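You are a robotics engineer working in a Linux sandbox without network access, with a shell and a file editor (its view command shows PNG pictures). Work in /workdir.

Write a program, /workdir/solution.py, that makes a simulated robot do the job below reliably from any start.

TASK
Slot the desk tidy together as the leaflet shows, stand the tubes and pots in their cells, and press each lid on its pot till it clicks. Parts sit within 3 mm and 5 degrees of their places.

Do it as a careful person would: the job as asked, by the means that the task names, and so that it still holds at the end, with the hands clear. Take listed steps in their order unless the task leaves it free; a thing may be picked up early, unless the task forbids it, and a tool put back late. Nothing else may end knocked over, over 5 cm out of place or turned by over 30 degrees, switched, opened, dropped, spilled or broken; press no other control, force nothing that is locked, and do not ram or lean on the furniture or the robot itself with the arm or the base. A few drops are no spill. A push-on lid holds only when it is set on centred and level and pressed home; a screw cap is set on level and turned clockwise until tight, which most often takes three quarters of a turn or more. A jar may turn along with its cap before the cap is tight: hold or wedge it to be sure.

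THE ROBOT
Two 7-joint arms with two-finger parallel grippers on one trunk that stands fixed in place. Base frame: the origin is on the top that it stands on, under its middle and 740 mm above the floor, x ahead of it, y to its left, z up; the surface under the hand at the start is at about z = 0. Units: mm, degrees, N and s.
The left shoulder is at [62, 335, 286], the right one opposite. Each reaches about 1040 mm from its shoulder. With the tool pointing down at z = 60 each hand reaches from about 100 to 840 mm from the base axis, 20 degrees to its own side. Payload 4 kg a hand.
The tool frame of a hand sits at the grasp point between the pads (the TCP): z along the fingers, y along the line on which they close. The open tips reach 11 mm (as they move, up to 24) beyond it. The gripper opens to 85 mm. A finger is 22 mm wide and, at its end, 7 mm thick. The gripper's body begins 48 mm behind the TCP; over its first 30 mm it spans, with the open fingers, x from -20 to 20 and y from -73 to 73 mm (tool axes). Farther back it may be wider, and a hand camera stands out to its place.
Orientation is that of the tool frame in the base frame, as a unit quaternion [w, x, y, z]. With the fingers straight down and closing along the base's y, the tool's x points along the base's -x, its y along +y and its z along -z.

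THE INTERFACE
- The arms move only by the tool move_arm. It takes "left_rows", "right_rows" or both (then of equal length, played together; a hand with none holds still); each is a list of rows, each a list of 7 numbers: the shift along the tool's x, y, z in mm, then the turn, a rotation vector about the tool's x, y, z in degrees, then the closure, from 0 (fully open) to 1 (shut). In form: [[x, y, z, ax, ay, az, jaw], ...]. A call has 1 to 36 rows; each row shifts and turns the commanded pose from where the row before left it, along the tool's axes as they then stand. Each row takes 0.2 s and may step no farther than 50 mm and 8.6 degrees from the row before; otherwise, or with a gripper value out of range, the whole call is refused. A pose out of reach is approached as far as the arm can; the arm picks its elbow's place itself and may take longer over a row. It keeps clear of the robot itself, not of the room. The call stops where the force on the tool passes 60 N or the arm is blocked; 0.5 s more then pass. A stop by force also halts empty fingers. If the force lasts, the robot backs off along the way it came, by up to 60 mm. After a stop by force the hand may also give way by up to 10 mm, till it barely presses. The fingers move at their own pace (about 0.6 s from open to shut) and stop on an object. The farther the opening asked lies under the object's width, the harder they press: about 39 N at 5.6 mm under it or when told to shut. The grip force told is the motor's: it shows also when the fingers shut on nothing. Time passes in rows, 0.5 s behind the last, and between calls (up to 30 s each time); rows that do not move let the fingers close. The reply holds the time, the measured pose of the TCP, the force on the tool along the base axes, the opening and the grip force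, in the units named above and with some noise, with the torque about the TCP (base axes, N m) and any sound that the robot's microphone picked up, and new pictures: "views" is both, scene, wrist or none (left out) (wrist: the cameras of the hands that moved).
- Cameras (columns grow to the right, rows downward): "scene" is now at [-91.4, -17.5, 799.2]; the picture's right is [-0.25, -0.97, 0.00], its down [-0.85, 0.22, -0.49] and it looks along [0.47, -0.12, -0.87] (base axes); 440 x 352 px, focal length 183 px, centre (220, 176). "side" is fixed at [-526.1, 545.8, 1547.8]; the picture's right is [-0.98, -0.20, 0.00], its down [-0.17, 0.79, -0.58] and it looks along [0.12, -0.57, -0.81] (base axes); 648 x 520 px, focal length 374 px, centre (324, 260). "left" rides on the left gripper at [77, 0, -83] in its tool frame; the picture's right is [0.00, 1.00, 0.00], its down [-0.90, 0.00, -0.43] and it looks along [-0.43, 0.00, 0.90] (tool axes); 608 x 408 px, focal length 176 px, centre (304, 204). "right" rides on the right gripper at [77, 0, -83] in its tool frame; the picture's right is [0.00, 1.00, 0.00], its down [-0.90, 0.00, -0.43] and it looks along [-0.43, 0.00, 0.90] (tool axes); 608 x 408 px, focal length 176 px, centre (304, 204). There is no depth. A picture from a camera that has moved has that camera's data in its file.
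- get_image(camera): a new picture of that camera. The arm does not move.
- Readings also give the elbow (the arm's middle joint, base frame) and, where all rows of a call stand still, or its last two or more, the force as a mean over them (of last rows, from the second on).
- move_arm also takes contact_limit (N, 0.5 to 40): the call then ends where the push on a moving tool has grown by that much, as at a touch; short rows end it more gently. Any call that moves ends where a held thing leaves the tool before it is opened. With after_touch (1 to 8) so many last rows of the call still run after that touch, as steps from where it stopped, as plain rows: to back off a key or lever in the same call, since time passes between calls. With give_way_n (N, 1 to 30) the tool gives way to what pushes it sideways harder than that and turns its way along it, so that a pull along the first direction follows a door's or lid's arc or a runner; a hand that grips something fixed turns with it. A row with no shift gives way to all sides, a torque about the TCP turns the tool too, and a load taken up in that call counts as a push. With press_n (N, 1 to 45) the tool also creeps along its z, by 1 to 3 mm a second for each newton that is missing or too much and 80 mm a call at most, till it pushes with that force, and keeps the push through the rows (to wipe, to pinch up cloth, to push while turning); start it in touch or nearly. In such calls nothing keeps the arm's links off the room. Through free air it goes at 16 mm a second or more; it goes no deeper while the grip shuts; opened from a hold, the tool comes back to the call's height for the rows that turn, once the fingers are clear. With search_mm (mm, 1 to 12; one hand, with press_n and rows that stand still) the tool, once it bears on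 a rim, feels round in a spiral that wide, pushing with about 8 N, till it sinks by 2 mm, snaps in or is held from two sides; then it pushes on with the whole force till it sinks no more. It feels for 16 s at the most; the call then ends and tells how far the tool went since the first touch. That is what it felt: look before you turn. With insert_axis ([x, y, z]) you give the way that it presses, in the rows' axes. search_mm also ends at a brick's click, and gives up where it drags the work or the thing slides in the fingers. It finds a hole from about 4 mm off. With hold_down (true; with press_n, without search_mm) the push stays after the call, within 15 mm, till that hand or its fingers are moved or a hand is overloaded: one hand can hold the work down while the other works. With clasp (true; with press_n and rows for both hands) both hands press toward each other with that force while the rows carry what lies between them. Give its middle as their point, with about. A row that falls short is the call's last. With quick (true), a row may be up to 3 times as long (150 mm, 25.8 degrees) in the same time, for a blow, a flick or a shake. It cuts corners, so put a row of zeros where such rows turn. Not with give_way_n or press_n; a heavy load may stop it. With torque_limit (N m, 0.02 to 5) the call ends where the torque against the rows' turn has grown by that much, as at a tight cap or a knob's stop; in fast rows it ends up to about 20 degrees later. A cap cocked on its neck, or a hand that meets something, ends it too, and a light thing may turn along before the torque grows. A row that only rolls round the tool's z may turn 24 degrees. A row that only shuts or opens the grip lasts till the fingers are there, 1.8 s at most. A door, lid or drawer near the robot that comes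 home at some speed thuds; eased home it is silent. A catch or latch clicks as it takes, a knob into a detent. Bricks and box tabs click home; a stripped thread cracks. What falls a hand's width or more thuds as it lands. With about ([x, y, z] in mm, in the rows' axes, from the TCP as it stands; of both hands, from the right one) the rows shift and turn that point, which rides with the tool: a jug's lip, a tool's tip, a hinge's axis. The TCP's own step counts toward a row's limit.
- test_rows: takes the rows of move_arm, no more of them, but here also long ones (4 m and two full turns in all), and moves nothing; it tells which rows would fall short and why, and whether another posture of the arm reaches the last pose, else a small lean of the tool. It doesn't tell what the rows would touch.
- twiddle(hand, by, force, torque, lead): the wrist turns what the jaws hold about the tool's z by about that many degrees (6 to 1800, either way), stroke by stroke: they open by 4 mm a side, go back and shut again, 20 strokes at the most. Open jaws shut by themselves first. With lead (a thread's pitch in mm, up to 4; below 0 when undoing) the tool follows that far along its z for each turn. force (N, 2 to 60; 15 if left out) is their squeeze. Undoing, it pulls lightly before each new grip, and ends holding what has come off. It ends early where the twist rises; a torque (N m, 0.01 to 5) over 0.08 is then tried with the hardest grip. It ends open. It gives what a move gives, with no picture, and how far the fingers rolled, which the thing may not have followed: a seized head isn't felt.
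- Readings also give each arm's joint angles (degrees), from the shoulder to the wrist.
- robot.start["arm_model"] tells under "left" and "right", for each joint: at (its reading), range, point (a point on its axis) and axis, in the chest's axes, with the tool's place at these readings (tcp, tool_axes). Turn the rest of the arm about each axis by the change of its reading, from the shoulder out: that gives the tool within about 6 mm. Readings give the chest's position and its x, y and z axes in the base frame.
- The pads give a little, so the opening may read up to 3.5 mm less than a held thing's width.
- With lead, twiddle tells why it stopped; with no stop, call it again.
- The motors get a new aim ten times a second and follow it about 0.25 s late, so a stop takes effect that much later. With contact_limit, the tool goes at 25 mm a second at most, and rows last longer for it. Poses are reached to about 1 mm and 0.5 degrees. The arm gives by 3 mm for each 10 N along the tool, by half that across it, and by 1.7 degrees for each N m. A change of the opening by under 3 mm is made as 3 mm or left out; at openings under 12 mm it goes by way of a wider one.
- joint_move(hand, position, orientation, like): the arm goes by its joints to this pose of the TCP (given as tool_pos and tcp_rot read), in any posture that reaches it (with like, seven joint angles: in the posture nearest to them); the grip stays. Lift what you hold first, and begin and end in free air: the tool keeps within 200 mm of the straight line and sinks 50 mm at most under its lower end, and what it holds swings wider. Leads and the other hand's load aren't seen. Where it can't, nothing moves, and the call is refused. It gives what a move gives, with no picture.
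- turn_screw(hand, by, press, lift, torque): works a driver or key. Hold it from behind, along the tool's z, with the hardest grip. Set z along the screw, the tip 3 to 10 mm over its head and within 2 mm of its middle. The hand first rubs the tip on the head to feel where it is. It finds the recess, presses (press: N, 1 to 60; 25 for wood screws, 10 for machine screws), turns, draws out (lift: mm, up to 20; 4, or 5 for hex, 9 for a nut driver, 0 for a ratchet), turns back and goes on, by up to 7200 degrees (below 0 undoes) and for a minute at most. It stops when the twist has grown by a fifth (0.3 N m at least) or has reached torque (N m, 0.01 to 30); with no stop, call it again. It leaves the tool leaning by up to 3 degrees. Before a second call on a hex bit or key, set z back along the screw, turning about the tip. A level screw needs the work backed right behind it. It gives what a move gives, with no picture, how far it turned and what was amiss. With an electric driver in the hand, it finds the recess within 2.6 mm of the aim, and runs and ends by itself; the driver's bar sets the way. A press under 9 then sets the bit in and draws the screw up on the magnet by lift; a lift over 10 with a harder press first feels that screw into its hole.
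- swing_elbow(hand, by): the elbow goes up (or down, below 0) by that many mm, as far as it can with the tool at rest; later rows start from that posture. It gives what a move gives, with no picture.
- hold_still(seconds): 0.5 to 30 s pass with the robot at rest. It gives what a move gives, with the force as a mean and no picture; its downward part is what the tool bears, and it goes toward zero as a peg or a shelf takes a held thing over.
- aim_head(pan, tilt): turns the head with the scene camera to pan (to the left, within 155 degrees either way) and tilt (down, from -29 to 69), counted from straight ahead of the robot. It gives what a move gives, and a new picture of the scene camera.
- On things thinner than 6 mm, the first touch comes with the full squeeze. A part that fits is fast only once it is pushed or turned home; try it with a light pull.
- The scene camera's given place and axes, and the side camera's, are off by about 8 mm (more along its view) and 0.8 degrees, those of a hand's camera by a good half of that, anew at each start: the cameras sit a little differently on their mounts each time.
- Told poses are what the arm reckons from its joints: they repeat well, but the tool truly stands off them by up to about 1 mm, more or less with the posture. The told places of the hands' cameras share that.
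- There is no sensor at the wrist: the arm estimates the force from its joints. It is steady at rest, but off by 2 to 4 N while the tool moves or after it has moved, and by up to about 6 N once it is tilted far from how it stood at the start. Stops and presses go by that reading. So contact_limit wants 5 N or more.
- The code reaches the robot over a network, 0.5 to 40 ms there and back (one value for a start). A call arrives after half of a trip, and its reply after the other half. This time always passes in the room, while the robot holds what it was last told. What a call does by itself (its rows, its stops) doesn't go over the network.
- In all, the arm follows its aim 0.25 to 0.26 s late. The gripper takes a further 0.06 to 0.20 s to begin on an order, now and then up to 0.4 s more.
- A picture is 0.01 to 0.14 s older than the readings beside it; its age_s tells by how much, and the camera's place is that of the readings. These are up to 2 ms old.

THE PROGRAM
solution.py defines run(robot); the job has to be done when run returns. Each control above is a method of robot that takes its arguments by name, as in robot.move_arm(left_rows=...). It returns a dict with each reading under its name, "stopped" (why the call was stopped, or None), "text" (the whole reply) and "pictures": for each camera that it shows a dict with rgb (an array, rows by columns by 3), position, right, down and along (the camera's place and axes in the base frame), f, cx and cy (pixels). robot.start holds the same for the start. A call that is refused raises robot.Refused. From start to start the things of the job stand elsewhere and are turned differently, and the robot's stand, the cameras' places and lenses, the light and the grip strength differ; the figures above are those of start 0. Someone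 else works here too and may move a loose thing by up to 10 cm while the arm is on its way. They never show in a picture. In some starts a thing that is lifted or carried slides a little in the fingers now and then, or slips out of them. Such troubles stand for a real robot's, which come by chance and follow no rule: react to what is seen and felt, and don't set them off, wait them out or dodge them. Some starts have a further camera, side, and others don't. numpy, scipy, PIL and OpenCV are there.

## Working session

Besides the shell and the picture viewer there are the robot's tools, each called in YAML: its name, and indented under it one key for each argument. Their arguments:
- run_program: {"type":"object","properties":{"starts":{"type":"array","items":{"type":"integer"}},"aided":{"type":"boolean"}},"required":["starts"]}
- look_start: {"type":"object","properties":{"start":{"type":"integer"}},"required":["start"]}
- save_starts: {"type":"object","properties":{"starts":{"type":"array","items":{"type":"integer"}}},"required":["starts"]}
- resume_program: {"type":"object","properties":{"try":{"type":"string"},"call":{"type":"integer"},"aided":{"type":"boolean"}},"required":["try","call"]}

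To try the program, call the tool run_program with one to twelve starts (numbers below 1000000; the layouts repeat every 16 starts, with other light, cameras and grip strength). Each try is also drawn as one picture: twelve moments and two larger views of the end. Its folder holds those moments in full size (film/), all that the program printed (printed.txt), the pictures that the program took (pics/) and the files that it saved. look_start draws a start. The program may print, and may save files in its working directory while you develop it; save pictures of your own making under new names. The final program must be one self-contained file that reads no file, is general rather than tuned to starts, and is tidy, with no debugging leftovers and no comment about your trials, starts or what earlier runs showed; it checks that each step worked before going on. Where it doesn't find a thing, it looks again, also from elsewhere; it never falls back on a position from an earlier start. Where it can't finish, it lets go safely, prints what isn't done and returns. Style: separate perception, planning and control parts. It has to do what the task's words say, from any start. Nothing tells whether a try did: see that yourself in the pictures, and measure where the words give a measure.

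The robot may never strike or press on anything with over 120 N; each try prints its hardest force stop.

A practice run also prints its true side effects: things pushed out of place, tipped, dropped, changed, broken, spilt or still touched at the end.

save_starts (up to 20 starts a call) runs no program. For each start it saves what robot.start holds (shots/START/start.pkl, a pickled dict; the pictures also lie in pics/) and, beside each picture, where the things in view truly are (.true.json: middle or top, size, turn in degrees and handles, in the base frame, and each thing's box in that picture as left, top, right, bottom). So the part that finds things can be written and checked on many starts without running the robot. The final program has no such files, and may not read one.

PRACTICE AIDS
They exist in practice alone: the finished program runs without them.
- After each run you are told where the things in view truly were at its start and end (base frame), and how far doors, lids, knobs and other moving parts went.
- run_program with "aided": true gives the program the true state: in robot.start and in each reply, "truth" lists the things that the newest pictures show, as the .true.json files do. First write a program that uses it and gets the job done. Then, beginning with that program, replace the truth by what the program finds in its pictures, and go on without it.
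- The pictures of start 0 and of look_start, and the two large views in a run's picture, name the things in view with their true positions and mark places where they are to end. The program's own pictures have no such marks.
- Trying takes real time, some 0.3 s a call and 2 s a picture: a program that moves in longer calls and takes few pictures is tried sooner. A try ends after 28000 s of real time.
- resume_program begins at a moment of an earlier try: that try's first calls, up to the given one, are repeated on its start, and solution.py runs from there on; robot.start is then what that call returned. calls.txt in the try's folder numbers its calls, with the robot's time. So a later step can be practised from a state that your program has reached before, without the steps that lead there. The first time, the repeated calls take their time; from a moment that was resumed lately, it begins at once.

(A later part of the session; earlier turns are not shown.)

```bash
cd /workdir && cat > dev/sm.sh <<'E'
#!/bin/bash
# notable lines of all logs of a run number
cd /workdir
for d in runs/$1*; do n=$(basename $d); echo "== $n $(cat $d/printed.txt | tr '\n' ' ' | cut -c1-200)"; dev/lg.sh $n | awk '/PART/{p=$0; sub(/.*PART /,"",p); split(p,a," (left|right)"); part=a[1]} /!|SLIP|retry|missed|DROP|refound|searched|shifted|swing|lies|EVENT/ && !/heard: snap/ {print "[" part "] " $0}' | cut -c1-${2:-190}; done
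E
chmod +x dev/sm.sh; dev/sm.sh 014
```

```text
== 014_start40 Not finished: the orange pot lid could not be taken time 693.8 views 126 
[] 46 v7 swing [92 14 10 108 9 65 -124] -> [-17 0 16 96 0 83 43] [-0.2 -0.2 0.2] 9.0 None
[red pot lid] 631 v112 shifted [249.9 -24.1 105.9] F[0 1 1.6] op14.8 [0.3 -2 0]
[orange pot lid] 637 v113 swing [48 4 -16 119 1 57 -28] -> [-6 0 28 96 0 83 43] [-0.2 -0.3 0.5] 4.2 None
[orange pot lid] 655 v117 searched orange pot lid 0.59 [422.4 307.9] err[-2.4 0.1 0] tilt0
[orange pot lid] 664 v119 missed [421.7 308.9 38.8] F[0 1.1 1.1] op27.6 None
[orange pot lid] 674 v121 missed [420.3 309.7 37.4] F[-0.1 1 1.5] op27.6 None
[orange pot lid] 683 v123 missed [421.4 309.5 38] F[1.2 0.7 0.3] op27.6 None
[orange pot lid] 691 v125 missed [421.5 309.8 38.5] F[0.4 0.5 2.2] op27.6 None
== 014_start41 time 716.0 views 139 
[] 43 v7 swing [65 12 2 110 10 65 -130] -> [-15 0 17 96 0 83 43] [0.3 -0.1 0] 9.3 None
[purple tube] 351 v71 shifted [352.1 -131.4 104.9] F[0.1 -0.7 1.4] op42.9 [-1.5 1.1 0]
[yellow pot] 540 v107 shifted [295.3 -127.7 85.2] F[0.7 -2 0.1] op42.9 [1.7 0.5 0]
[red pot lid] 555 v110 missed [114.9 -1.5 39.7] F[2.7 -2.3 1] op27.6 None
[red pot lid] 596 v117 shifted [306.4 -16.8 105.2] F[0.2 0.1 3.6] op14.7 [1.6 0 0]
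[orange pot lid] 642 v124 shifted [298.5 -73.7 105.2] F[-0.7 -1.8 1.3] op14.7 [-1.1 -1.9 0]
[yellow pot lid] 692 v131 shifted [296.4 -128.1 105.7] F[-0.6 0.9 -0.8] op14.7 [2.3 -0.2 0]
[yellow pot lid] 710 v138 swing [46 0 -6 123 0 57 -56] -> [2 0 35 97 0 83 43] [0.1 -0.2 0.1] 5.7 None
== 014_start42 time 626.3 views 131 
[] 42 v7 swing [73 21 7 97 9 68 -123] -> [-19 1 13 96 0 83 42] [0 -0.3 0.2] 9.0 None
[teal tube] 345 v71 swing [57 20 0 98 0 62 -44] -> [-13 -1 16 98 0 83 39] [-0.2 0.3 0.5] 4.8 None
[yellow pot] 474 v99 swing [41 12 -19 110 5 59 -20] -> [-19 1 14 96 0 84 43] [0.2 0.1 0] 3.9 None
== 014_start43 Not finished: dropped time 221.3 views 43 
[sloping panel 1] 119 v19 track s0.99 n366 fl0 moved [0.3 0.6] berr[0.3 0] 0.2 SLIP[0 1.1 -14 0.5 0 -0] held err[0.4 -1.3 -0.5] tilt4
[sloping panel 1] 121 v20 track s0.94 n318 fl0 moved [-0.5 0] berr[0.7 0] 0.2 SLIP[0 0.8 -14.2 0.3 0 0] held err[0.4 -0.9 -0.7] tilt4
[sloping panel 1] 131 v21 seated [0.5 1.2 0.6] 0.4 [304.5 29.7 82] F[-2.6 0.4 -1.7] op4.0 SLIP[0 0.6 -14.5 0.5 0 -0] held err[0.7 -0.4 -0.3] tilt0
[sloping panel 3] 185 v34 track s0.88 n187 fl27 moved [-0.3 -0.3] berr[0.6 -0.2] -0.8 SLIP[0 1 -4 -1.5 0 -0] held err[0.3 0 -0.6] tilt6
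[sloping panel 3] 194 v35 seated [0.4 1.4 0.6] 0.2 [312.7 -82.1 72.1] F[-3.3 -0.1 0.1] op4.0 SLIP[0 1 -4 -1.3 0 0] held err[0 -0.6 -0.2] tilt0
[sloping panel 4] 212 v39 ! ow 4 (left hand): the held thing left the tool; the commanded pose is now the measured one [] [354.4 112 202.1] [42 15 7 110 -2 55 -34]
[sloping panel 4] 212 v39 DROPPED [354.4 112 202.1] F[-0.1 0.2 -1.8] op0.0 ow 4 (left hand): the held thing left the tool; the commanded pose is now the measured one
[sloping panel 4] 221 v42 lies {'name': 'sloping panel', 'centre': [356.0, 145.0, 18.0], 'size': [4.0, 136.0, 73.0], 'yaw': 126.0, 'tilt': 90, 'foot_top_z': [16.0, 20.0]} [{'name': 'sloping 
```

```bash
cd /workdir && for s in 40 41 42; do dev/lg.sh 014_start$s | grep -E "inspect .*(tube|pot)" | cut -c1-120; echo; done; dev/lg.sh 014_start40 | tail -22 | cut -c1-140;  dev/lg.sh 014_start41 | grep -A14 "PART red pot lid" | cut -c1-140
```

```text
428 v71 inspect purple tube s0.94 n90 fl0 [-0.3 -0.3] TRUE[-1.7 -0.7 0] tilt0
461 v78 inspect teal tube s1.00 n96 fl0 [0 -0.6] TRUE[-2 -1.2 0] tilt0
495 v85 inspect blue tube s0.98 n94 fl0 [-0.7 -0.2] TRUE[-2.4 -1.6 0] tilt0
528 v92 inspect red pot s0.97 n93 fl0 [-0.1 -1] TRUE[-1.9 -2 0] tilt0
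559 v99 inspect orange pot s0.93 n89 fl0 [-0.2 0.2] TRUE[-2 -0.2 0] tilt0
590 v106 inspect yellow pot s0.96 n92 fl0 [-0.8 -0.4] TRUE[-2.1 -0.6 0] tilt0
622 v112 inspect red pot lid s0.66 n42 fl0 [1.9 -0.7] TRUE[-1.5 -1.1 0] tilt0
636 v113 inspect red pot lid s0.70 n45 fl0 [0.8 -0.1] TRUE[-2.4 -0.6 0] tilt0

340 v71 inspect purple tube s1.00 n96 fl0 [1 1.6] TRUE[0.6 2 0] tilt0
356 v72 inspect purple tube s1.00 n96 fl0 [-0.1 0] TRUE[-0.3 1 0] tilt0
388 v79 inspect teal tube s1.00 n96 fl0 [-0.7 0.6] TRUE[-1.4 0 0] tilt0
428 v86 inspect blue tube s0.99 n95 fl0 [0.1 0.2] TRUE[-0.6 -0.8 0] tilt0
465 v93 inspect red pot s1.00 n96 fl0 [0.9 0.2] TRUE[1.3 -0.9 0] tilt0
496 v100 inspect orange pot s1.00 n96 fl0 [0.1 0.5] TRUE[0.4 0.9 0] tilt0
531 v107 inspect yellow pot s1.00 n96 fl0 [0.6 -1.6] TRUE[1.8 -1.1 0] tilt0
545 v108 inspect yellow pot s1.00 n96 fl0 [-0.3 -0.6] TRUE[0.7 -0.2 0] tilt0
587 v117 inspect red pot lid s0.75 n48 fl0 [0.1 -1.6] TRUE[2.4 -1.8 0] tilt0
601 v118 inspect red pot lid s0.73 n47 fl0 [0 0] TRUE[1.2 0.1 0] tilt0
634 v124 inspect orange pot lid s0.78 n50 fl0 [-1.9 1] TRUE[0.4 0.9 0] tilt0
647 v125 inspect orange pot lid s0.73 n47 fl0 [0.1 0.6] TRUE[2.4 1.1 0] tilt0
685 v131 inspect yellow pot lid s0.69 n44 fl0 [-0.1 -2.4] None
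698 v132 inspect yellow pot lid s0.67 n43 fl0 [-0.5 -0.5] None
700 v133 inspect purple tube s1.00 n96 fl0 [-0.5 0.3] TRUE[-0.3 1 0] tilt0
701 v134 inspect teal tube s1.00 n96 fl0 [-1 0.6] TRUE[-1.4 0 0] tilt0
703 v135 inspect blue tube s0.98 n94 fl0 [-0.1 -0] TRUE[-0.6 -0.8 0] tilt0
705 v136 inspect red pot lid s0.70 n45 fl0 [-0.6 1] TRUE[1.2 0.1 0] tilt0
707 v137 inspect orange pot lid s0.70 n45 fl0 [0.3 0.9] TRUE[2.4 1.1 0] tilt0
709 v138 inspect yellow pot lid s0.69 n44 fl0 [-0.8 -0.5] None

344 v71 inspect purple tube s1.00 n96 fl0 [-0.3 -0] TRUE[-1 0.1 0] tilt0
382 v78 inspect teal tube s1.00 n96 fl0 [-0.6 -0] TRUE[-1 0.1 0] tilt0
412 v85 inspect blue tube s1.00 n96 fl0 [-0.5 -0.5] TRUE[-1.1 0 0] tilt0
440 v92 inspect red pot s1.00 n96 fl0 [-1.1 -0.1] TRUE[-2 0 0] tilt0
472 v99 inspect orange pot s1.00 n96 fl0 [0.7 0.2] TRUE[0.1 1 0] tilt0
510 v106 inspect yellow pot s1.00 n96 fl0 [-0.2 0.1] TRUE[-0.9 0.1 0] tilt0
540 v112 inspect red pot lid s0.61 n39 fl0 [0.3 1.2] TRUE[-1 1 0] tilt0
573 v118 inspect orange pot lid s0.72 n46 fl0 [0.5 0.1] TRUE[2.1 0.9 0] tilt0
610 v124 inspect yellow pot lid s0.70 n45 fl0 [-0.5 -0.8] None
612 v125 inspect purple tube s1.00 n96 fl0 [0 -0.2] TRUE[0 0.1 0] tilt0
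614 v126 inspect teal tube s1.00 n96 fl0 [-0.9 -0.1] TRUE[-1 0.1 0] tilt0
615 v127 inspect blue tube s1.00 n96 fl0 [-0.7 -0.5] TRUE[-1.1 0 0] tilt0
617 v128 inspect red pot lid s0.67 n43 fl0 [0.9 0.3] TRUE[-1 1 0] tilt0
619 v129 inspect orange pot lid s0.66 n42 fl0 [1.1 -0.5] TRUE[2.1 0.9 0] tilt0
621 v130 inspect yellow pot lid s0.72 n46 fl0 [-0.6 -0.7] None

636 v113 inspect red pot lid s0.70 n45 fl0 [0.8 -0.1] TRUE[-2.4 -0.6 0] tilt0
636 v113 PART orange pot lid left 14 [0 0 38.2] 0 140.0 320.0
637 v113 swing [48 4 -16 119 1 57 -28] -> [-6 0 28 96 0 83 43] [-0.2 -0.3 0.5] 4.2 None
645 v114 confirm orange pot lid 0.05 [505.2 380.7] err[-85.2 -72.7 0] tilt0
655 v117 searched orange pot lid 0.59 [422.4 307.9] err[-2.4 0.1 0] tilt0
655 v117 PART orange pot lid left 9 [0 0 38.2] 0 260.0 90.0
657 v118 confirm orange pot lid 0.58 [421.8 308.6] err[-1.8 -0.6 0] tilt0
664 v119 confirm orange pot lid 0.43 [408.4 234.3] err[11.6 73.7 0] tilt0
664 v119 missed [421.7 308.9 38.8] F[0 1.1 1.1] op27.6 None
666 v119 PART orange pot lid left 9 [0 0 38.2] 0 260.0 80.0
668 v120 confirm orange pot lid 0.54 [421.1 309.8] err[-1.1 -1.8 0] tilt0
674 v121 confirm orange pot lid 0.11 [419.5 307.8] err[0.5 0.2 0] tilt0
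674 v121 missed [420.3 309.7 37.4] F[-0.1 1 1.5] op27.6 None
676 v121 PART orange pot lid left 9 [0 0 38.2] 0 260.0 80.0
678 v122 confirm orange pot lid 0.57 [421.3 309.2] err[-1.3 -1.2 0] tilt0
683 v123 confirm orange pot lid 0.08 [476.8 362.8] err[-56.8 -54.8 0] tilt0
683 v123 missed [421.4 309.5 38] F[1.2 0.7 0.3] op27.6 None
686 v123 PART orange pot lid left 9 [0 0 38.2] 0 260.0 80.0
688 v124 confirm orange pot lid 0.50 [421.3 309.8] err[-1.3 -1.8 0] tilt0
691 v125 confirm orange pot lid 0.10 [509 368.1] err[-89 -60.1 0] tilt0
691 v125 missed [421.5 309.8 38.5] F[0.4 0.5 2.2] op27.6 None
694 v125 END
545 v108 PART red pot lid right 16 [0 0 39.2] 12 220.0 280.0
551 v109 confirm red pot lid 0.88 [114.9 -1.6] err[0.1 0.6 0] tilt0
555 v110 confirm red pot lid 0.64 [184.9 -72.5] err[0.1 -0.5 0] tilt0
555 v110 missed [114.9 -1.5 39.7] F[2.7 -2.3 1] op27.6 None
558 v110 PART red pot lid right 16 [0 0 39.2] 12 220.0 280.0
560 v111 confirm red pot lid 0.87 [184.9 -72.3] err[0.1 -0.7 0] tilt0
560 v111 PART red pot lid right 11 [0 0 38.2] 0 210.0 290.0
563 v112 confirm red pot lid 0.89 [185.4 -72.9] err[-0.4 -0.1 0] tilt0
566 v113 confirm red pot lid 0.55 [184.4 -73.2] err[0.6 0.2 0] tilt0
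568 v113 grip [185.9 -72.7 38.6] F[-0.2 0 1.5] op14.7 
572 v115 track s0.87 n132 fl59 moved [-0.1 0.3] berr[-0.4 0.4] -0.6 held err[0 0 0.7] tilt2
574 v116 track s0.81 n96 fl35 moved [0.1 0.5] berr[-0.5 0.4] -0.5 held err[0.4 -0.2 0.8] tilt2
577 v116 touch [304 -16.7 110.3] F[-0.7 -0.4 8.2] op14.7 (([-0.6, 0.2, 1.3]), 0.11460756702542974)
580 v116 ! None ['heard: snap'] [305.1 -16.5 105.2] [52 28 0 113 0 39 -36]
581 v116 press [304.7 -17.1 105.4] F[0.4 -0.4 1.4] op14.7 (([-0.4, 1.2, -3.6]), 0.5246993269565923)
587 v117 track s0.92 n193 fl81 moved [-0.1 0.2] berr[-0.3 0.7] -0.7 
587 v117 inspect red pot lid s0.75 n48 fl0 [0.1 -1.6] TRUE[2.4 -1.8 0] tilt0
596 v117 shifted [306.4 -16.8 105.2] F[0.2 0.1 3.6] op14.7 [1.6 0 0]
601 v118 track s0.93 n195 fl83 moved [0 -0.6] berr[-0.3 1] -0.7 
601 v118 inspect red pot lid s0.73 n47 fl0 [0 0] TRUE[1.2 0.1 0] tilt0
601 v118 PART orange pot lid right 9 [0 0 38.2] 0 180.0 280.0
```

```bash
cd /workdir && cat > dev/t2.py <<'E'
from dv import *
V=views((14,40)); ims=[]
for i in (114,118,119,121):
    ims.append(pic(V[i],1.05,pts=[(circle(22,11)+[420,308,0],(0,255,255))],text=i,gain=1.3))
save('/workdir/pics/m.png',ims,2)
ims=[]
for run,i,p in [((14,40),112,LIDS[0]),((14,41),117,LIDS[0]),((14,41),124,LIDS[1]),((14,42),118,LIDS[1])]:
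    v=views(run)[i]; t=[t for t in v.truth if t['name']==p.name][0]
    f=fit_round([v],p,level(*t['centre'][:2],71),(),(4,3,2))
    c=v.project(f.pose.pos).astype(int)
    print(f.share(),f.pose.local(t['centre']),np.round(f.matches[0].misfit(f.pose),1))
    ims.append(pic(v,4,(c[0]-40,c[1]-40,c[0]+40,c[1]+40),pts=[(f.matches[0].pixels,(0,255,255)),(f.pose.apply(circle(22,11,12)),(255,255,255))],gain=1.3))
save('/workdir/pics/m2.png',ims,4)
E
python3 dev/t2.py
```

```text
0.640625 [-0.72  2.06 13.  ] [ 0.1  0.1  0.3  0.2  0.1  0.   0.2  0.3 -0.  -0.1  0.  -0.6  0.  -0.3 -0.8 -1.3 -0.6 -0.4 -0.1 -0.7 -1.6  2.   1.9  1.5  1.3  0.9  0.6  0.3  0.  -0.2 -0.3 -0.7 -0.7 -0.4 -0.2  0.2  0.4  0.4  0.1
 -0.1 -0.1 -1.5 -1.4 -0.4 -0.7  1.9 -1.1 -0.1  0.2 -0.  -0.1]
0.6875 [ 1.14 -1.56 13.  ] [ 0.2  0.1 -0.1 -0.1 -0.2 -0.1 -0.2 -0.2 -0.3 -0.4 -0.4 -0.4 -0.1 -0.  -0.4 -0.1  0.1 -1.9 -2.1  0.5  0.6  0.9  1.   1.   1.2  1.5  1.7  1.6 -2.2 -1.3 -1.  -0.5 -1.9  1.4  0.2 -1.2 -1.3  0.1  0.4
  0.3  0.2  0.1 -0.1 -0.9 -0.3 -0.2  0.2 -0.1 -0.4 -1.   0.  -0.2 -0.3 -0.6  2.2 -0.9  1.8  0.5  0.4  0.4  0.2  0.8  0.5  0.4]
0.75 [ 0.46 -1.86 13.  ] [ 1.2  0.9  0.7  0.5  0.4  0.2  0.  -0.   0.1 -0.1 -0.1 -0.4 -0.4 -0.4 -0.3 -0.2 -0.2 -0.2 -0.1 -0.1  0.   0.1  0.3  0.4  0.5  0.6  0.8  1.2  1.4  1.5  1.4  1.5 -1.5 -1.5  2.1  2.2  2.2 -0.3 -0.3
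 -0.3 -1.7 -1.4  0.3  0.8 -0.  -0.3 -0.4  0.7  0.8  0.6 -0.6  0.3 -0.   0.  -0.2 -0.2  0.3  0.2 -0.2 -0.8 -0.6  1.7  1.4]
0.65625 [ 0.58  0.36 13.  ] [ 0.6  0.6  0.8  1.1  1.2  1.4  1.6  1.6  1.8 -1.3 -1.3 -1.  -0.8 -0.3 -0.3  0.   0.3  1.9  0.8  0.4  0.6  0.4  0.1  0.   0.1 -0.1  0.1  0.2  1.   0.5 -0.2  0.5 -0.1 -1.3 -1.6 -1.4 -1.4 -1.5  1.8
  1.7  1.5  1.3  1.3  1.   0.9  0.8  0.6  0.4  0.3  0.2  0.1 -0.   0.1 -0.1 -0.3 -0.2 -0.3 -0.1 -0.   0.   0.2  0.2  0.4  0.4]
```

View /workdir/pics/m.png

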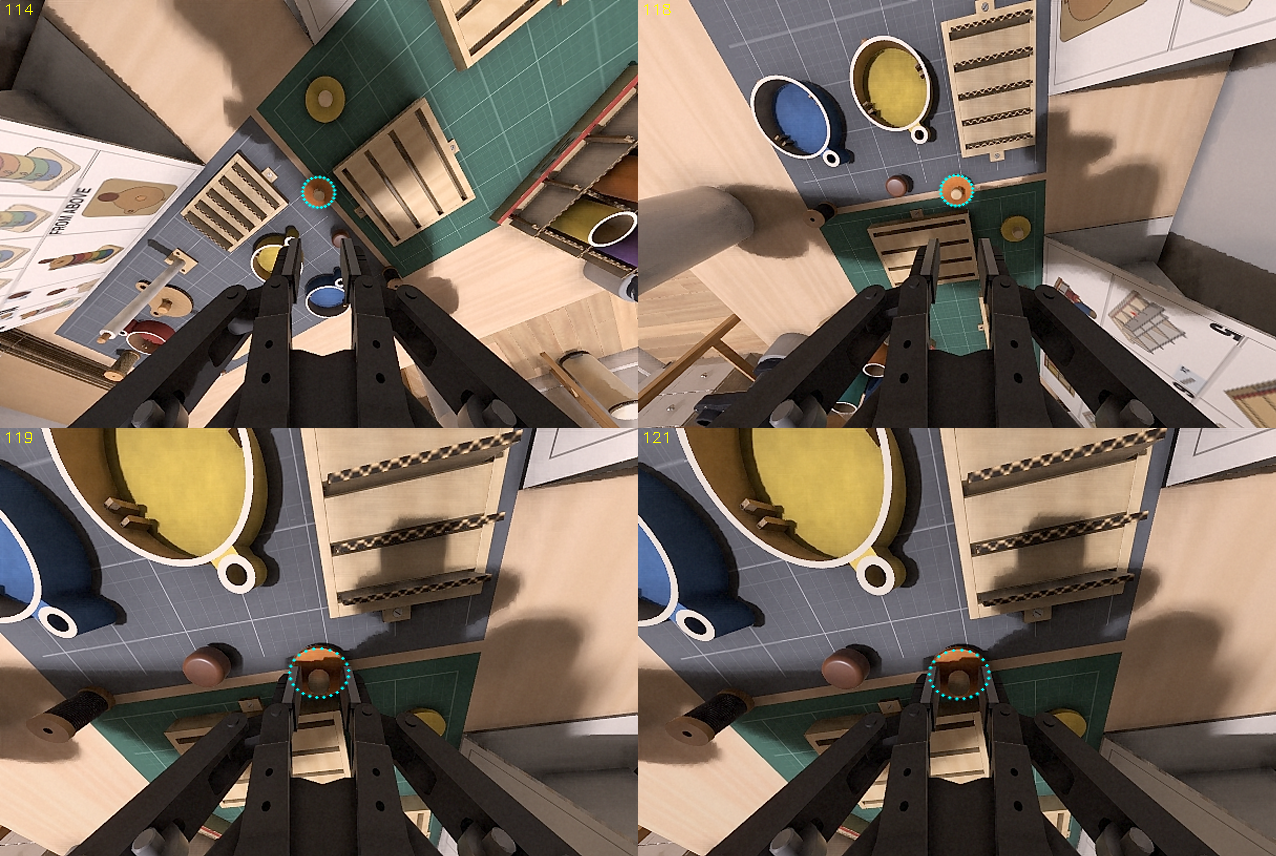

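View /workdir/pics/m2.png

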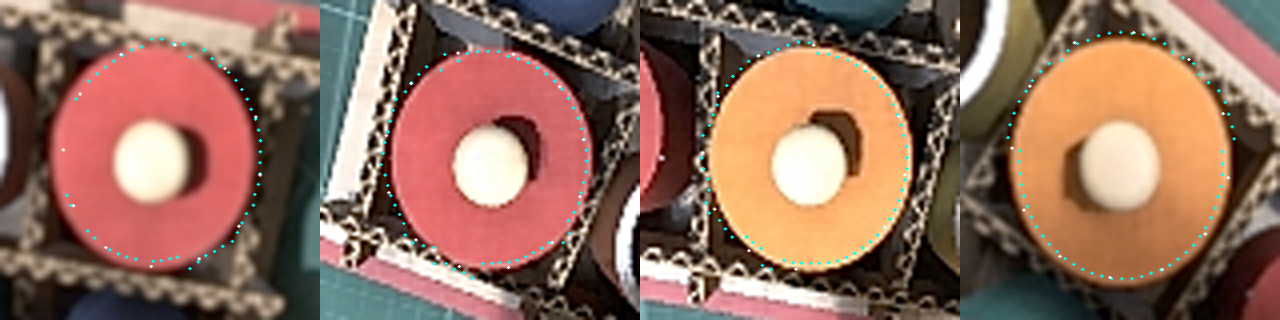

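```bash
cd /workdir/dev && python3 - <<'E'
from ed import *
sub('20','''    Across each edge, going the way of `across`, the colour mix `mix` (weights of the logarithms
    of red, green and blue) falls."""''','''    Across each edge, going the way of `across`, the colour mix `mix` (weights of the logarithms
    of red, green and blue) falls; with ANY_CHANGE the colour just changes."""''')
sub('20','FLUTES = -1','ANY_CHANGE = (0.0, 0.0, 0.0)\nFLUTES = -1')
sub('20','''    scale = colours.mean(1, keepdims=True) + 12.0
    profile = (colours / scale * edges.mix[:, None]).sum(-1)
    fall = profile[:, :-6] - profile[:, 6:]
''','''    steps = (colours[:, :-6] - colours[:, 6:]) / (colours.mean(1, keepdims=True) + 12.0)
    fall = np.where(edges.mix.any(1)[:, None], (steps * edges.mix[:, None]).sum(-1), np.sqrt((steps ** 2).mean(-1)))
''')
E
cd ..; cat > dev/t2.py <<'E'
from dv import *
import re
def edges(view,pose,R,mix,knob,kr=7.4):
    e=silhouette(view,pose,[cylinder(R,PLUG,LID_DISC)],mix,spacing=2.5)
    return e+circle_edge(kr,26,1.0,BLUE,1,24) if knob else e
res={}
for run in [(14,40),(14,41),(14,42),(13,34),(13,35),(12,16),(12,21),(12,28)]:
    V=views(run)
    for i,v in enumerate(V):
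        kind='over' if v.tag.startswith('track<inspect') else 'appr' if v.tag.startswith('take') and v.tool.pos[2]>150 else 'grasp' if v.tag.startswith('take') and v.opening>20 else None
        if not kind: continue
        for p in LIDS[:2]:
            t=[t for t in v.truth if t['name']==p.name]
            if not t: continue
            c=np.array(t[0]['centre']); g=level(*c[:2],c[2]-13)
            if kind=='over' and (c[2]<50 or apart(v.camera,g)>10): continue
            if kind!='over' and (c[2]>50 or apart(v.tool,g)>10): continue
            row=[]
            for R,mix,knob in [(22,chroma(p),0),(22,ANY_CHANGE,0),(22.6,ANY_CHANGE,0),(23.2,ANY_CHANGE,0),(22.6,ANY_CHANGE,1),(0,0,1)]:
                E_=(lambda vv,pp:edges(vv,pp,R,mix,knob)) if R else circle_edge(7.4,26,1.0,BLUE,1,24)
                f=fit_edges([v],E_,g,(20,20,0,0,0,0),(4,2,2),(),0.12)
                m=f.matches[0].misfit(f.pose)
                row.append(f"{f.share(within=.6):.2f} {np.median(m) if len(m) else 0:+.1f} {f.pose.local(c)[:2].round(1)}".replace('  ',' '))
            print(run[1],i,kind,p.name[0],' | '.join(row))
E
python3 dev/t2.py | sed 's/\[ /[/g; s/  */ /g; s/ \]/]/g' | sort -k3,3 -s
```

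```text
40 107 appr r 0.82 +0.4 [-0.2 0.] | 0.93 +0.2 [-0.3 0.] | 0.49 +0.6 [-0.7 0.6] | 0.41 +0.6 [-0.6 1.7] | 0.53 +0.4 [-0.4 -0.7] | 0.75 -0.2 [0.2 -0.3]
40 114 appr o 0.59 +0.5 [-1. 0.5] | 0.88 +0.2 [0.2 0.4] | 0.62 +0.5 [-0.1 0.6] | 0.40 +1.2 [0.7 -1.] | 0.54 +0.5 [-0. 0.4] | 0.54 +0.1 [-0.1 0.4]
40 118 appr o 0.59 +0.1 [-1.6 -1.1] | 0.99 +0.2 [0.2 0.7] | 0.56 +0.4 [0.5 1.6] | 0.57 +0.5 [0.6 2.4] | 0.64 +0.5 [0.3 -0.] | 1.00 +0.5 [0.4 -0.3]
40 120 appr o 0.56 +0.1 [-0.1 -2.6] | 1.00 +0.2 [0.5 0.3] | 0.57 +0.4 [0.7 1.2] | 0.51 +0.5 [0.8 2.1] | 0.65 +0.5 [0.5 -0.3] | 0.75 +0.4 [0.7 -0.5]
40 122 appr o 0.50 +0.3 [-1.1 -1.4] | 1.00 +0.2 [0.4 0.7] | 0.56 +0.5 [0.5 1.6] | 0.46 +0.7 [0.5 2.4] | 0.64 +0.5 [0.4 -0.1] | 0.88 +0.4 [0.4 -0.6]
40 124 appr o 0.56 +0.3 [-1.2 -1.7] | 1.00 +0.2 [0.3 0.6] | 0.56 +0.5 [0.4 1.5] | 0.49 +0.5 [0.5 2.4] | 0.63 +0.5 [0.2 -0.1] | 0.88 +0.4 [0.3 -0.3]
41 109 appr r 0.88 +0.1 [0.1 0.6] | 0.99 +0.1 [-0. 0.5] | 0.56 +0.5 [0.4 0.9] | 0.40 +0.9 [1. 1.5] | 0.68 +0.5 [0. 0.6] | 0.75 +0.1 [-0.7 0.2]
41 112 appr r 0.93 +0.1 [-0.4 -0.1] | 0.84 +0.3 [0.1 -0.2] | 0.50 +0.6 [1.4 0.3] | 0.41 +0.4 [2.4 0.7] | 0.55 +0.5 [0. -0.6] | 1.00 +0.2 [0.1 -0.6]
41 119 appr o 0.68 +0.3 [-1. 0.1] | 1.00 +0.2 [1.2 -0.] | 0.59 +0.4 [1.9 -0.] | 0.44 +0.8 [2.8 0.] | 0.55 +0.5 [1.8 0.] | 0.50 +0.6 [1.6 0.3]
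42 107 appr r 0.75 -0.1 [-0. 0.5] | 0.97 -0.0 [0.2 0.7] | 0.88 +0.4 [0. 0.7] | 0.43 +0.7 [-0.8 1.1] | 0.73 +0.3 [0.7 0.7] | 1.00 +0.2 [1. 0.7]
42 113 appr o 0.79 +0.2 [0.2 1.8] | 1.00 -0.0 [0.1 0.2] | 0.84 +0.4 [-0.1 0.1] | 0.50 +0.6 [-1.2 -0.3] | 0.76 +0.3 [0.8 0.3] | 0.96 +0.1 [1.4 0.1]
34 116 appr o 0.75 +0.0 [-1.9 -0.6] | 1.00 +0.0 [-0. -1.] | 0.78 +0.4 [0.3 -1.2] | 0.53 +0.4 [1.1 -2.] | 0.70 +0.5 [0.2 -1.2] | 0.46 +0.8 [-0.1 -1.3]
34 122 appr r 0.72 +0.4 [-0.5 -0.3] | 0.84 +0.4 [-0.5 -0.4] | 0.40 +0.8 [-0.8 0.4] | 0.32 +0.9 [-1.3 1.1] | 0.40 +0.7 [0.2 0.1] | 0.67 +0.2 [0.5 -0.9]
35 115 appr o 0.63 +0.3 [-0.5 2.1] | 1.00 +0.2 [-0.3 0.2] | 0.60 +0.4 [-0.7 -0.6] | 0.49 +0.5 [-1.2 -1.4] | 0.67 +0.4 [0.3 0.7] | 0.79 +0.3 [0.7 1.2]
35 121 appr r 0.94 +0.1 [-0.4 0.4] | 0.87 +0.3 [-0.7 -0.1] | 0.53 +0.5 [-0.7 -1.3] | 0.44 +0.5 [-0.8 -2.3] | 0.57 +0.5 [-0.2 0.6] | 0.75 +0.1 [-0.1 0.8]
40 108 grasp r 0.58 +0.3 [-0.1 0.6] | 0.59 +0.4 [-0. 0.5] | 0.53 +0.2 [0.3 1.2] | 0.47 +0.0 [0.7 1.8] | 0.31 +0.9 [0.5 -0.2] | 0.62 -0.0 [0.3 -0.4]
40 119 grasp o 0.39 +0.2 [-1.4 -1.] | 0.72 +0.1 [0.6 2.] | 0.75 +0.1 [0.6 2.7] | 0.57 +0.2 [-2.5 -0.6] | 0.51 +0.1 [0.1 -1.2] | 0.50 +0.1 [-0.5 -1.2]
40 121 grasp o 0.79 +0.2 [0.6 0.2] | 0.58 +0.0 [0.7 1.8] | 0.61 +0.1 [0.7 2.4] | 0.59 -0.0 [0.8 3.1] | 0.35 +0.3 [1.1 -0.9] | 0.38 -0.2 [0.7 -0.4]
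40 123 grasp o 0.76 +0.3 [0.5 0.4] | 0.75 +0.3 [0.5 1.8] | 0.65 +0.0 [0.7 2.6] | 0.60 +0.2 [-2.6 -0.7] | 0.45 +0.1 [0.8 2.6] | 0.29 +0.1 [-1. 0.5]
40 125 grasp o 0.26 +0.4 [-1.6 -0.8] | 0.81 +0.2 [0.6 2.] | 0.61 +0.1 [0.7 2.8] | 0.56 +0.2 [-2.9 -0.5] | 0.51 +0.1 [0.8 2.8] | 0.38 -0.1 [0.6 0.3]
41 113 grasp r 0.65 +0.3 [0.6 0.2] | 0.29 +1.0 [0.3 0.2] | 0.37 +0.3 [0.6 -2.7] | 0.50 +0.1 [-2.7 1.7] | 0.36 +0.1 [2.5 1.1] | 0.38 +0.1 [2.2 -0.2]
41 120 grasp o 0.62 +0.3 [1.7 -0.1] | 0.66 +0.2 [0.7 0.1] | 0.55 +0.4 [1.5 -0.1] | 0.56 +0.1 [2.1 -0.4] | 0.39 +0.6 [1.6 0.4] | 0.50 -0.1 [-1.6 -1.1]
42 108 grasp r 0.75 +0.2 [0.1 0.4] | 0.51 -0.0 [0.8 2.7] | 0.67 +0.0 [0.2 2.4] | 0.54 +0.3 [-0.4 2.3] | 0.52 +0.2 [1. 1.3] | 0.79 +0.1 [1.4 1.1]
42 114 grasp o 0.75 +0.2 [-0.4 0.4] | 0.49 +0.6 [-0.1 -0.3] | 0.41 -0.2 [-2.2 -0.6] | 0.50 -0.1 [-2.8 -1.] | 0.56 +0.2 [1.1 0.9] | 0.88 +0.1 [1.4 0.8]
34 117 grasp o 0.74 +0.3 [0.7 -1.1] | 0.79 +0.1 [-0.2 -0.8] | 0.65 +0.2 [0.3 -1.2] | 0.59 +0.2 [0.8 -1.8] | 0.52 +0.2 [0.3 -1.2] | 0.50 +0.1 [1.2 -1.]
34 123 grasp r 0.65 +0.4 [-0.3 -0.5] | 0.56 +0.4 [-0.5 -0.4] | 0.50 -0.0 [-1.3 0.2] | 0.46 +0.0 [-1.4 0.9] | 0.56 -0.1 [0.6 -1.8] | 0.79 -0.1 [0.7 -1.7]
35 116 grasp o 0.63 +0.3 [-0.6 0.5] | 0.78 +0.3 [0.5 0.7] | 0.52 +0.0 [-1. -1.6] | 0.55 -0.0 [-1.3 -2.2] | 0.56 +0.0 [0.9 2.] | 0.67 -0.0 [0.9 2.]
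35 122 grasp r 0.91 +0.2 [-0.6 -0.1] | 0.74 +0.4 [-0.3 0.3] | 0.44 +0.3 [0. -1.2] | 0.42 -0.2 [-0.3 -2.7] | 0.34 +0.5 [-0.1 -0.9] | 0.33 -0.3 [1.9 -0.9]
40 112 over r 0.53 -0.0 [-0.7 2.] | 0.91 -0.4 [0.8 0.4] | 0.77 +0.2 [0.5 0.2] | 0.58 +0.2 [0.1 -0.5] | 0.81 +0.2 [0.7 0.3] | 0.88 +0.2 [1. 0.3]
40 113 over r 0.55 -0.3 [1.9 -1.2] | 0.89 -0.4 [0.7 0.7] | 0.80 +0.2 [0.6 0.7] | 0.56 +0.3 [-0.2 0.1] | 0.84 +0.3 [0.7 0.7] | 0.96 +0.3 [0.9 0.7]
41 117 over r 0.64 -0.1 [1.1 -1.6] | 0.92 -0.0 [0.5 -0.2] | 0.44 +0.1 [1. -0.7] | 0.52 +0.2 [1.7 -0.8] | 0.47 +0.3 [1. -0.3] | 1.00 +0.3 [0.7 -0.2]
41 118 over r 0.67 -0.1 [1. -1.2] | 0.94 -0.0 [0.6 0.3] | 0.53 +0.5 [1. -0.2] | 0.55 +0.2 [2. 0.] | 0.57 +0.5 [1. 0.] | 0.96 +0.3 [0.8 0.3]
41 124 over o 0.59 +0.0 [0.5 -1.9] | 1.00 -0.1 [0.6 -0.4] | 0.50 +0.6 [1.1 -0.4] | 0.44 +0.4 [1.9 -0.9] | 0.53 +0.5 [1.1 -0.3] | 0.79 +0.3 [0.6 -0.5]
41 125 over o 0.66 -0.1 [0.7 -1.9] | 1.00 -0.1 [0.9 -0.3] | 0.48 +0.6 [1.3 -0.2] | 0.48 +0.4 [2.1 0.2] | 0.56 +0.6 [1.3 -0.2] | 0.83 +0.4 [1. -0.4]
41 136 over r 0.44 +0.3 [-0.4 -0.7] | 0.89 -0.0 [0.5 0.] | 0.56 +0.3 [0.1 -0.4] | 0.56 -0.0 [-0.9 0.1] | 0.45 +0.6 [0.7 -0.1] | 1.00 +0.3 [0.8 0.1]
41 137 over o 0.62 +0.1 [0.8 -1.6] | 1.00 -0.1 [1. -0.2] | 0.48 +0.6 [1.5 -0.1] | 0.45 +0.5 [2.3 -0.5] | 0.52 +0.5 [1.5 -0.] | 0.79 +0.4 [1.1 -0.2]
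42 112 over r 0.66 -0.1 [-1.2 -0.1] | 0.81 -0.2 [0.1 -0.3] | 0.66 +0.2 [0.5 -0.7] | 0.66 -0.0 [1.4 -0.6] | 0.67 +0.3 [0.3 -0.6] | 1.00 +0.1 [0.1 -0.4]
42 118 over o 0.55 +0.3 [0.6 0.3] | 1.00 -0.1 [-0.5 -0.5] | 0.47 +0.6 [-0.9 -0.7] | 0.53 +0.0 [0.7 0.3] | 0.56 +0.6 [-0.7 -0.7] | 0.75 +0.4 [-0.6 -0.6]
42 128 over r 0.64 -0.1 [-0.9 0.5] | 0.91 -0.2 [0.3 -0.2] | 0.47 +0.4 [0.5 -0.7] | 0.59 -0.1 [1.7 -0.5] | 0.64 +0.4 [0.6 -0.5] | 1.00 +0.2 [0.5 -0.3]
42 129 over o 0.52 +0.2 [0.4 0.3] | 0.98 -0.2 [-0.6 -0.7] | 0.58 +0.5 [-0.2 -0.4] | 0.45 +0.2 [0.7 -0.6] | 0.57 +0.5 [-0.2 -0.5] | 0.79 +0.4 [-0.6 -0.8]
```

```bash
cd /workdir/dev && python3 - <<'E'
from ed import *
cut('26','def fit_round(','@dataclass','''def fit_round(views, part, guess, blockers=(), reaches=(4, 2, 2)):
    """A cup's or a lid's pose near the guess."""
    def lid_edges(view, pose):
        disc = silhouette(view, pose, [cylinder(CUP_RADIUS, PLUG, LID_DISC)], ANY_CHANGE, spacing=3.0)
        return disc + circle_edge(KNOB_RADIUS, part.height, 1.0, BLUE, KNOB, 20)

    edges = lid_edges if isinstance(part, Lid) else top_edges(part)
    return fit_edges(views, edges, guess, (20, 20, 0, 0, 0, 0), reaches, blockers, 0.12)


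''')
sub('26','def top_edges(part):','KNOB = 1\n\n\ndef top_edges(part):')
sub('26','''        knob = np.concatenate([view.colours(fit.pose.apply(circle(3.0, part.height, 6))) for view in views])
        sureness *= 1.0 - (np.median(tint(part, knob)) if len(knob) else 0.0)
''','''        sureness *= min(1.0, 6.0 * fit.share(KNOB, within=1.2))
''')
sub('10','KNOB_RADIUS = 7.0','KNOB_RADIUS = 7.1')
E
cd ..; cat > dev/t2.py <<'E'
from dv import *
NAME={p:p.name.replace(' tube',' pen tube').replace(' pot',' little pot' if p in POTS else ' pot') for p in PARTS}
rng=np.random.default_rng(0)
for run in [(14,40),(14,41),(14,42),(14,43),(13,33),(13,34),(13,35),(13,39),(12,16),(12,20),(12,21),(12,28)]:
    V=views(run); sv=[V[i] for i in (0,1,8,9)]; out=[]
    for p in TUBES+POTS+LIDS:
        S=sorted([sight_round(sv,p,pl) for _,pl in Area(*TABLE).search(sv,top_edges(p),count=8)],key=lambda s:-s.sureness)
        t=[t for v in sv for t in v.truth if t['name']==NAME[p]]
        sec=[s for s in S if apart(s.pose,S[0].pose)>30]
        out.append(f"{S[0].sureness:.2f}/{sec[0].sureness:.2f}"+('!' if t and np.linalg.norm(S[0].pose.local(t[0]['centre'])[:2])>3 else ''))
    cl=[]
    for i,v in enumerate(V):
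        if not(v.tag.startswith('take') and v.opening>20): continue
        for p in LIDS[:2]:
            t=[t for t in v.truth if t['name']==p.name]
            if t and apart(v.tool,level(*t[0]['centre']))<10:
                s=sight_round([v],p,level(*t[0]['centre'][:2],0)); cl.append(f"{'A' if v.tool.pos[2]>150 else 'g'}{s.sureness:.2f}")
    print(run[1],*out,'|',*cl)
E
python3 dev/t2.py
cat > dev/t3.py <<'E'
from dv import *
for run in [(14,40),(14,41),(14,42),(14,43),(13,33),(13,34),(13,35),(13,39)]:
    V=views(run); L=[l for l in open(rundir(run)+'/log.txt') if ' PART ' in l or ' grip ' in l]; out=[]
    for a,b in zip(L,L[1:]):
        if ' PART ' in a and ' grip ' in b and 'panel' in a:
            p=next(p for p in PARTS if p.name in a); v=V[int(b.split()[1][1:])+1]
            t=min([t for t in v.truth if 'panel' in t['name']],key=lambda t:np.linalg.norm(np.array(t['centre'])-v.tool.pos))
            g=level(*t['centre'][:2],6,t['yaw'] if p in SLOPING else 0); d=g.local(v.tool.pos); g=g.nudged([d[0],0,0,0,0,0])
            f=fit_standing_panel([v],p,g); out.append(f"{g.local(f.pose.pos)[0]:+.1f}{'+' if v.tool.rot[:,1]@g.rot[:,0]>0 else '-'}{v.side[0]}")
    print(run[1],*out)
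E
python3 dev/t3.py
```

```text
40 0.81/0.06 0.76/0.04 0.73/0.01 0.72/0.07 0.79/0.36 0.63/0.03 0.60/0.21 0.65/0.31 0.62/0.08 | A0.85 g0.61 A0.83 A0.92 g0.54 A0.94 g0.49 A0.93 g0.39 A0.92 g0.52
41 0.81/0.07 0.81/0.07 0.89/0.11 0.74/0.09 0.70/0.04 0.76/0.01 0.85/0.30 0.84/0.18 0.76/0.28 | A0.84 A0.92 g0.44 A0.97 g0.58
42 0.67/0.07 0.78/0.14 0.78/0.11 0.66/0.07 0.82/0.32 0.32/0.03 0.78/0.19 0.95/0.16 0.70/0.09 | A0.94 g0.47 A0.91 g0.72
43 0.62/0.01 0.63/0.05 0.49/0.00! 0.44/0.07 0.60/0.14 0.39/0.02 0.54/0.16 0.68/0.26 0.49/0.11 |
33 0.67/0.05 0.36/0.03 0.55/0.01 0.59/0.05 0.55/0.06 0.47/0.02 0.87/0.23 0.46/0.16 0.63/0.09 |
34 0.65/0.01 0.78/0.02 0.65/0.02 0.63/0.03 0.49/0.17 0.72/0.03 0.67/0.20 0.86/0.15 0.76/0.22 | A0.95 g0.58 A0.87 g0.41
35 0.87/0.06 0.87/0.07 0.92/0.01 0.78/0.04 0.91/0.36 0.82/0.08 0.88/0.37 0.93/0.35 0.74/0.14 | A0.96 g0.62 A0.89 g0.49
39 0.57/0.05 0.75/0.03 0.85/0.09 0.72/0.08 0.91/0.31 0.78/0.07 0.81/0.22 0.86/0.23! 0.49/0.13 |
16 0.39/0.04 0.48/0.03 0.77/0.08 0.39/0.03 0.50/0.05 0.65/0.03 0.66/0.38 0.83/0.14 0.85/0.08 |
20 0.86/0.01 0.78/0.08 0.78/0.01 0.87/0.07 0.89/0.06 0.82/0.03 0.76/0.32 0.90/0.25 0.70/0.30 |
21 0.38/0.06 0.68/0.08 0.75/0.01 0.77/0.06 0.63/0.22 0.58/0.06 0.70/0.20 0.74/0.13 0.86/0.28 |
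28 0.66/0.10 0.82/0.13 0.86/0.08 0.68/0.03 0.71/0.05 0.70/0.04 0.86/0.08 0.52/0.34 0.78/0.27 |
40 -0.9+l -0.7+l -0.5+l -0.6-r +0.2-r +0.5-r +0.5-r
41 -1.4+l -1.1+l +0.0-l -0.1-l +0.9-l +0.9-l +1.0-l
42 -0.5+l -0.5+l -0.5+l -0.5+l +0.4-l +0.6-l +0.8-l
43 -0.8+l -0.9+l -0.7+l -0.4+l
33 -0.5+l -0.4+l -0.5+l -1.1+l +0.3-l +0.8-l +0.8-l
34 -1.2+r -0.9-r -0.2+r -0.7-r +0.3-r +0.4-r +0.5-r
35 -0.8+l -1.2+l -1.4+l -1.3+l +0.5-l +0.8-l +0.6-l
39 -0.6+l -0.6+l -0.9+l -0.5+l +0.3-l +0.6-l +0.6-l
```

```bash
cd /workdir && ls runs/012_start20; cat runs/012_start20/printed.txt | head -5; cat > dev/t3.py <<'E'
from dv import *
V=views((12,20))
for i,v in enumerate(V):
    if v.opening<50 and v.truth and i>15:
        t=min(v.truth,key=lambda t:np.linalg.norm(np.array(t['centre'])-v.tool.pos))
        d=v.tool.local(t['centre'])
        if v.opening<6 or abs(v.opening-43)<1.2 or abs(v.opening-14.7)<1: print(i,round(v.time),t['name'][:9],v.opening,v.tool.pos[2].round(),d.round(),t['tilt'],end=' | ')
E
python3 dev/t3.py | sed 's/\[ */[/g; s/  */ /g; s/\. / /g;s/\.\]/]/g'; grep -n "left the tool" -B3 -A1 runs/012_start20/calls.txt runs/014_start43/calls.txt | cut -c1-200
```

```text
calls.txt
film
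film.png
pics
printed.txt
solution.py
views.pkl
mount [-0.61 -2.04  7.64] [0.   0.09 0.07] base [170.51 -32.29   1.61] 74.52 0.92
mount [2.3  0.85 8.24] [ 0.24 -0.3   0.55] base [170.63 -31.95  -0.02] 74.67 0.91
sloping panel 1 left 12 [ 0.    0.   60.28] 0.0 0.0
   86.1 grip [354.5 262.9  66.1] F [0.8, 0.5, -0.3] op 4.1 25.9  
   base [170.29 -31.75] 74.6 0.99 339 ([170.0, -32.0], 75.0) inhand (array([-0.28,  0.5 , 37.2 ]), 0.3, 0)
16 78 sloping p 14.0 167.0 [0 1 124] 0 | 17 85 sloping p 14.0 66.0 [0 -0 23] 0 | 18 87 sloping p 4.1 66.0 [0 -0 23] 0 | 19 95 sloping p 4.1 202.0 [1 -0 23] 0 | 20 97 sloping p 4.1 84.0 [1 -0 23] 4 | 22 116 sloping p 14.0 167.0 [0 0 124] 0 | 23 121 sloping p 14.0 67.0 [0 0 24] 0 | 24 123 sloping p 4.1 67.0 [0 0 24] 0 | 25 126 sloping p 0.0 202.0 [1 33 159] 0 | 26 132 grooved b 0.0 93.0 [12 4 84] 0 | 27 143 grooved b 0.0 74.0 [6 8 66] 0 | 29 157 sloping p 14.0 113.0 [-15 -73 70] 0 | 30 165 sloping p 14.0 66.0 [0 -0 24] 0 | 31 167 sloping p 4.1 66.0 [0 -0 24] 0 | 32 175 sloping p 4.1 202.0 [1 -1 24] 0 | 33 177 sloping p 4.1 84.0 [1 0 27] 5 | 34 188 sloping p 4.1 84.0 [2 -0 27] 4 | 35 196 sloping p 4.1 84.0 [2 -0 26] 0 | 36 204 sloping p 4.1 84.0 [2 -1 26] 2 | 37 211 sloping p 4.1 84.0 [1 -0 27] 1 | 39 226 sloping p 14.0 166.0 [1 -0 123] 0 | 40 230 sloping p 14.0 67.0 [-0 1 24] 0 | 41 232 sloping p 4.1 67.0 [-0 0 24] 0 | 42 240 sloping p 4.1 202.0 [1 -1 26] 2 | 43 242 sloping p 4.1 86.0 [1 -0 26] 4 | 44 247 sloping p 4.1 84.0 [1 -0 25] 1 | 45 251 sloping p 4.1 84.0 [1 0 26] 0 | 46 259 sloping p 4.1 84.0 [2 -0 26] 1 | 47 266 sloping p 4.1 84.0 [1 -0 26] 0 | 49 284 tall slot 14.0 168.0 [-0 -0 131] 0 | 50 290 tall slot 14.0 78.0 [0 -0 41] 0 | 51 292 tall slot 4.1 78.0 [0 -0 41] 0 | 52 301 tall slot 4.1 214.0 [-0 0 41] 0 | 53 302 tall slot 4.1 153.0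 [-0 0 41] 0 | 54 306 tall slot 4.1 123.0 [-2 1 40] 3 | 55 308 tall slot 4.1 153.0 [-2 1 40] 3 | 56 313 tall slot 4.1 104.0 [2 0 39] 6 | 57 315 tall slot 4.1 153.0 [2 0 44] 6 | 58 322 tall slot 4.1 107.0 [2 1 45] 5 | 59 324 tall slot 4.1 152.0 [2 0 45] 6 | 60 332 tall slot 4.1 108.0 [4 -0 45] 10 | 61 333 tall slot 4.1 152.0 [4 -0 44] 9 | 62 341 tall slot 4.1 109.0 [4 1 44] 9 | 64 350 medium sl 14.0 166.0 [-0 -0 137] 0 | 65 356 medium sl 14.0 58.0 [-0 -0 28] 0 | 66 358 medium sl 4.1 58.0 [-0 1 28] 0 | 67 366 medium sl 4.1 195.0 [-1 -0 29] 0 | 68 368 medium sl 4.1 120.0 [-1 -0 29] 0 | 69 376 medium sl 4.1 71.0 [-0 -1 28] 2 | 70 377 medium sl 4.1 120.0 [-0 -0 29] 2 | 71 385 medium sl 4.1 71.0 [-0 -1 28] 1 | 72 387 medium sl 4.1 120.0 [-0 -0 28] 1 | 73 395 medium sl 4.1 71.0 [-0 -0 28] 1 | 74 396 medium sl 4.1 120.0 [0 -1 28] 1 | 75 401 medium sl 4.1 92.0 [-1 -0 28] 1 | 76 403 medium sl 4.1 120.0 [-1 -1 28] 1 | 77 407 medium sl 4.1 88.0 [-1 -1 28] 3 | 79 417 low slott 14.0 166.0 [-2 -1 143] 0 | 80 420 low slott 14.0 44.0 [0 0 21] 0 | 81 422 low slott 4.1 43.0 [0 1 20] 0 | 82 430 low slott 4.1 180.0 [0 -0 21] 0 | 83 432 low slott 4.1 92.0 [-1 -1 20] 0 | 84 436 low slott 4.1 56.0 [0 -0 20] 0 | 85 438 low slott 4.1 92.0 [-0 -1 20] 0 | 86 444 low slott 4.1 56.0 [0 -1 20] 0 | 87 446 low slott 4.1 92.0 [0 -1 20] 0 | 88 452 low slott 4.1 63.0 [0 0 21] 4 | 89 454 low slott 4.1 92.0 [-0 -1 20] 4 | 90 460 low slott 4.1 61.0 [-0 -1 20] 4 | 91 461 low slott 4.1 93.0 [-0 -0 20] 4 | 92 467 low slott 4.1 59.0 [0 -0 20] 2 | 96 482 purple pe 43.2 91.0 [9 -1 46] 0 | 97 488 purple pe 42.9 232.0 [9 1 46] 1 | 98 490 purple pe 42.9 176.0 [10 0 46] 1 | 99 496 purple pe 42.9 109.0 [9 0 44] 0 | 100 497 purple pe 42.9 176.0 [9 -0 45] 0 | 104 522 teal pen 43.2 102.0 [0 -1 52] 0 | 105 529 teal pen 42.9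 243.0 [1 -1 51] 0 | 106 531 teal pen 42.9 187.0 [1 -0 52] 0 | 110 552 blue pen 43.2 114.0 [-0 -1 58] 0 | 111 558 blue pen 42.9 256.0 [-1 -0 59] 1 | 112 559 blue pen 42.9 200.0 [-1 -1 59] 1 | 116 583 yellow li 43.2 73.0 [0 -0 42] 0 | 117 588 yellow li 43.2 215.0 [-1 -0 42] 1 | 118 590 yellow li 43.2 143.0 [-0 -0 41] 0 | 119 598 yellow li 43.2 91.0 [0 -0 40] 0 | 120 600 yellow li 43.2 144.0 [-0 -0 40] 0 | 130 659 red littl 43.2 74.0 [9 0 42] 1 | 131 664 red littl 43.2 216.0 [9 -0 41] 1 | 132 666 red littl 43.2 145.0 [8 -0 42] 1 | 136 686 orange po 14.9 38.0 [-1 1 25] 1 | 137 690 orange po 14.9 180.0 [-0 0 24] 1 | 138 691 orange po 14.9 121.0 [-1 1 25] 1 | 142 720 red pot l 14.3 39.0 [-1 -1 26] 1 | 143 725 red pot l 14.3 180.0 [-1 -1 26] 1 | 144 727 red pot l 14.3 122.0 [-0 -0 26] 1 | 
```

```bash
cd /workdir && cat > dev/t2.py <<'E'
from dv import *
V=views((14,43)); 
save('/workdir/pics/m.png',[pic(V[i],1.05,text=i,gain=1.2) for i in (37,40,41,42)],2)
E
python3 dev/t2.py
```

```text
(no output)
```

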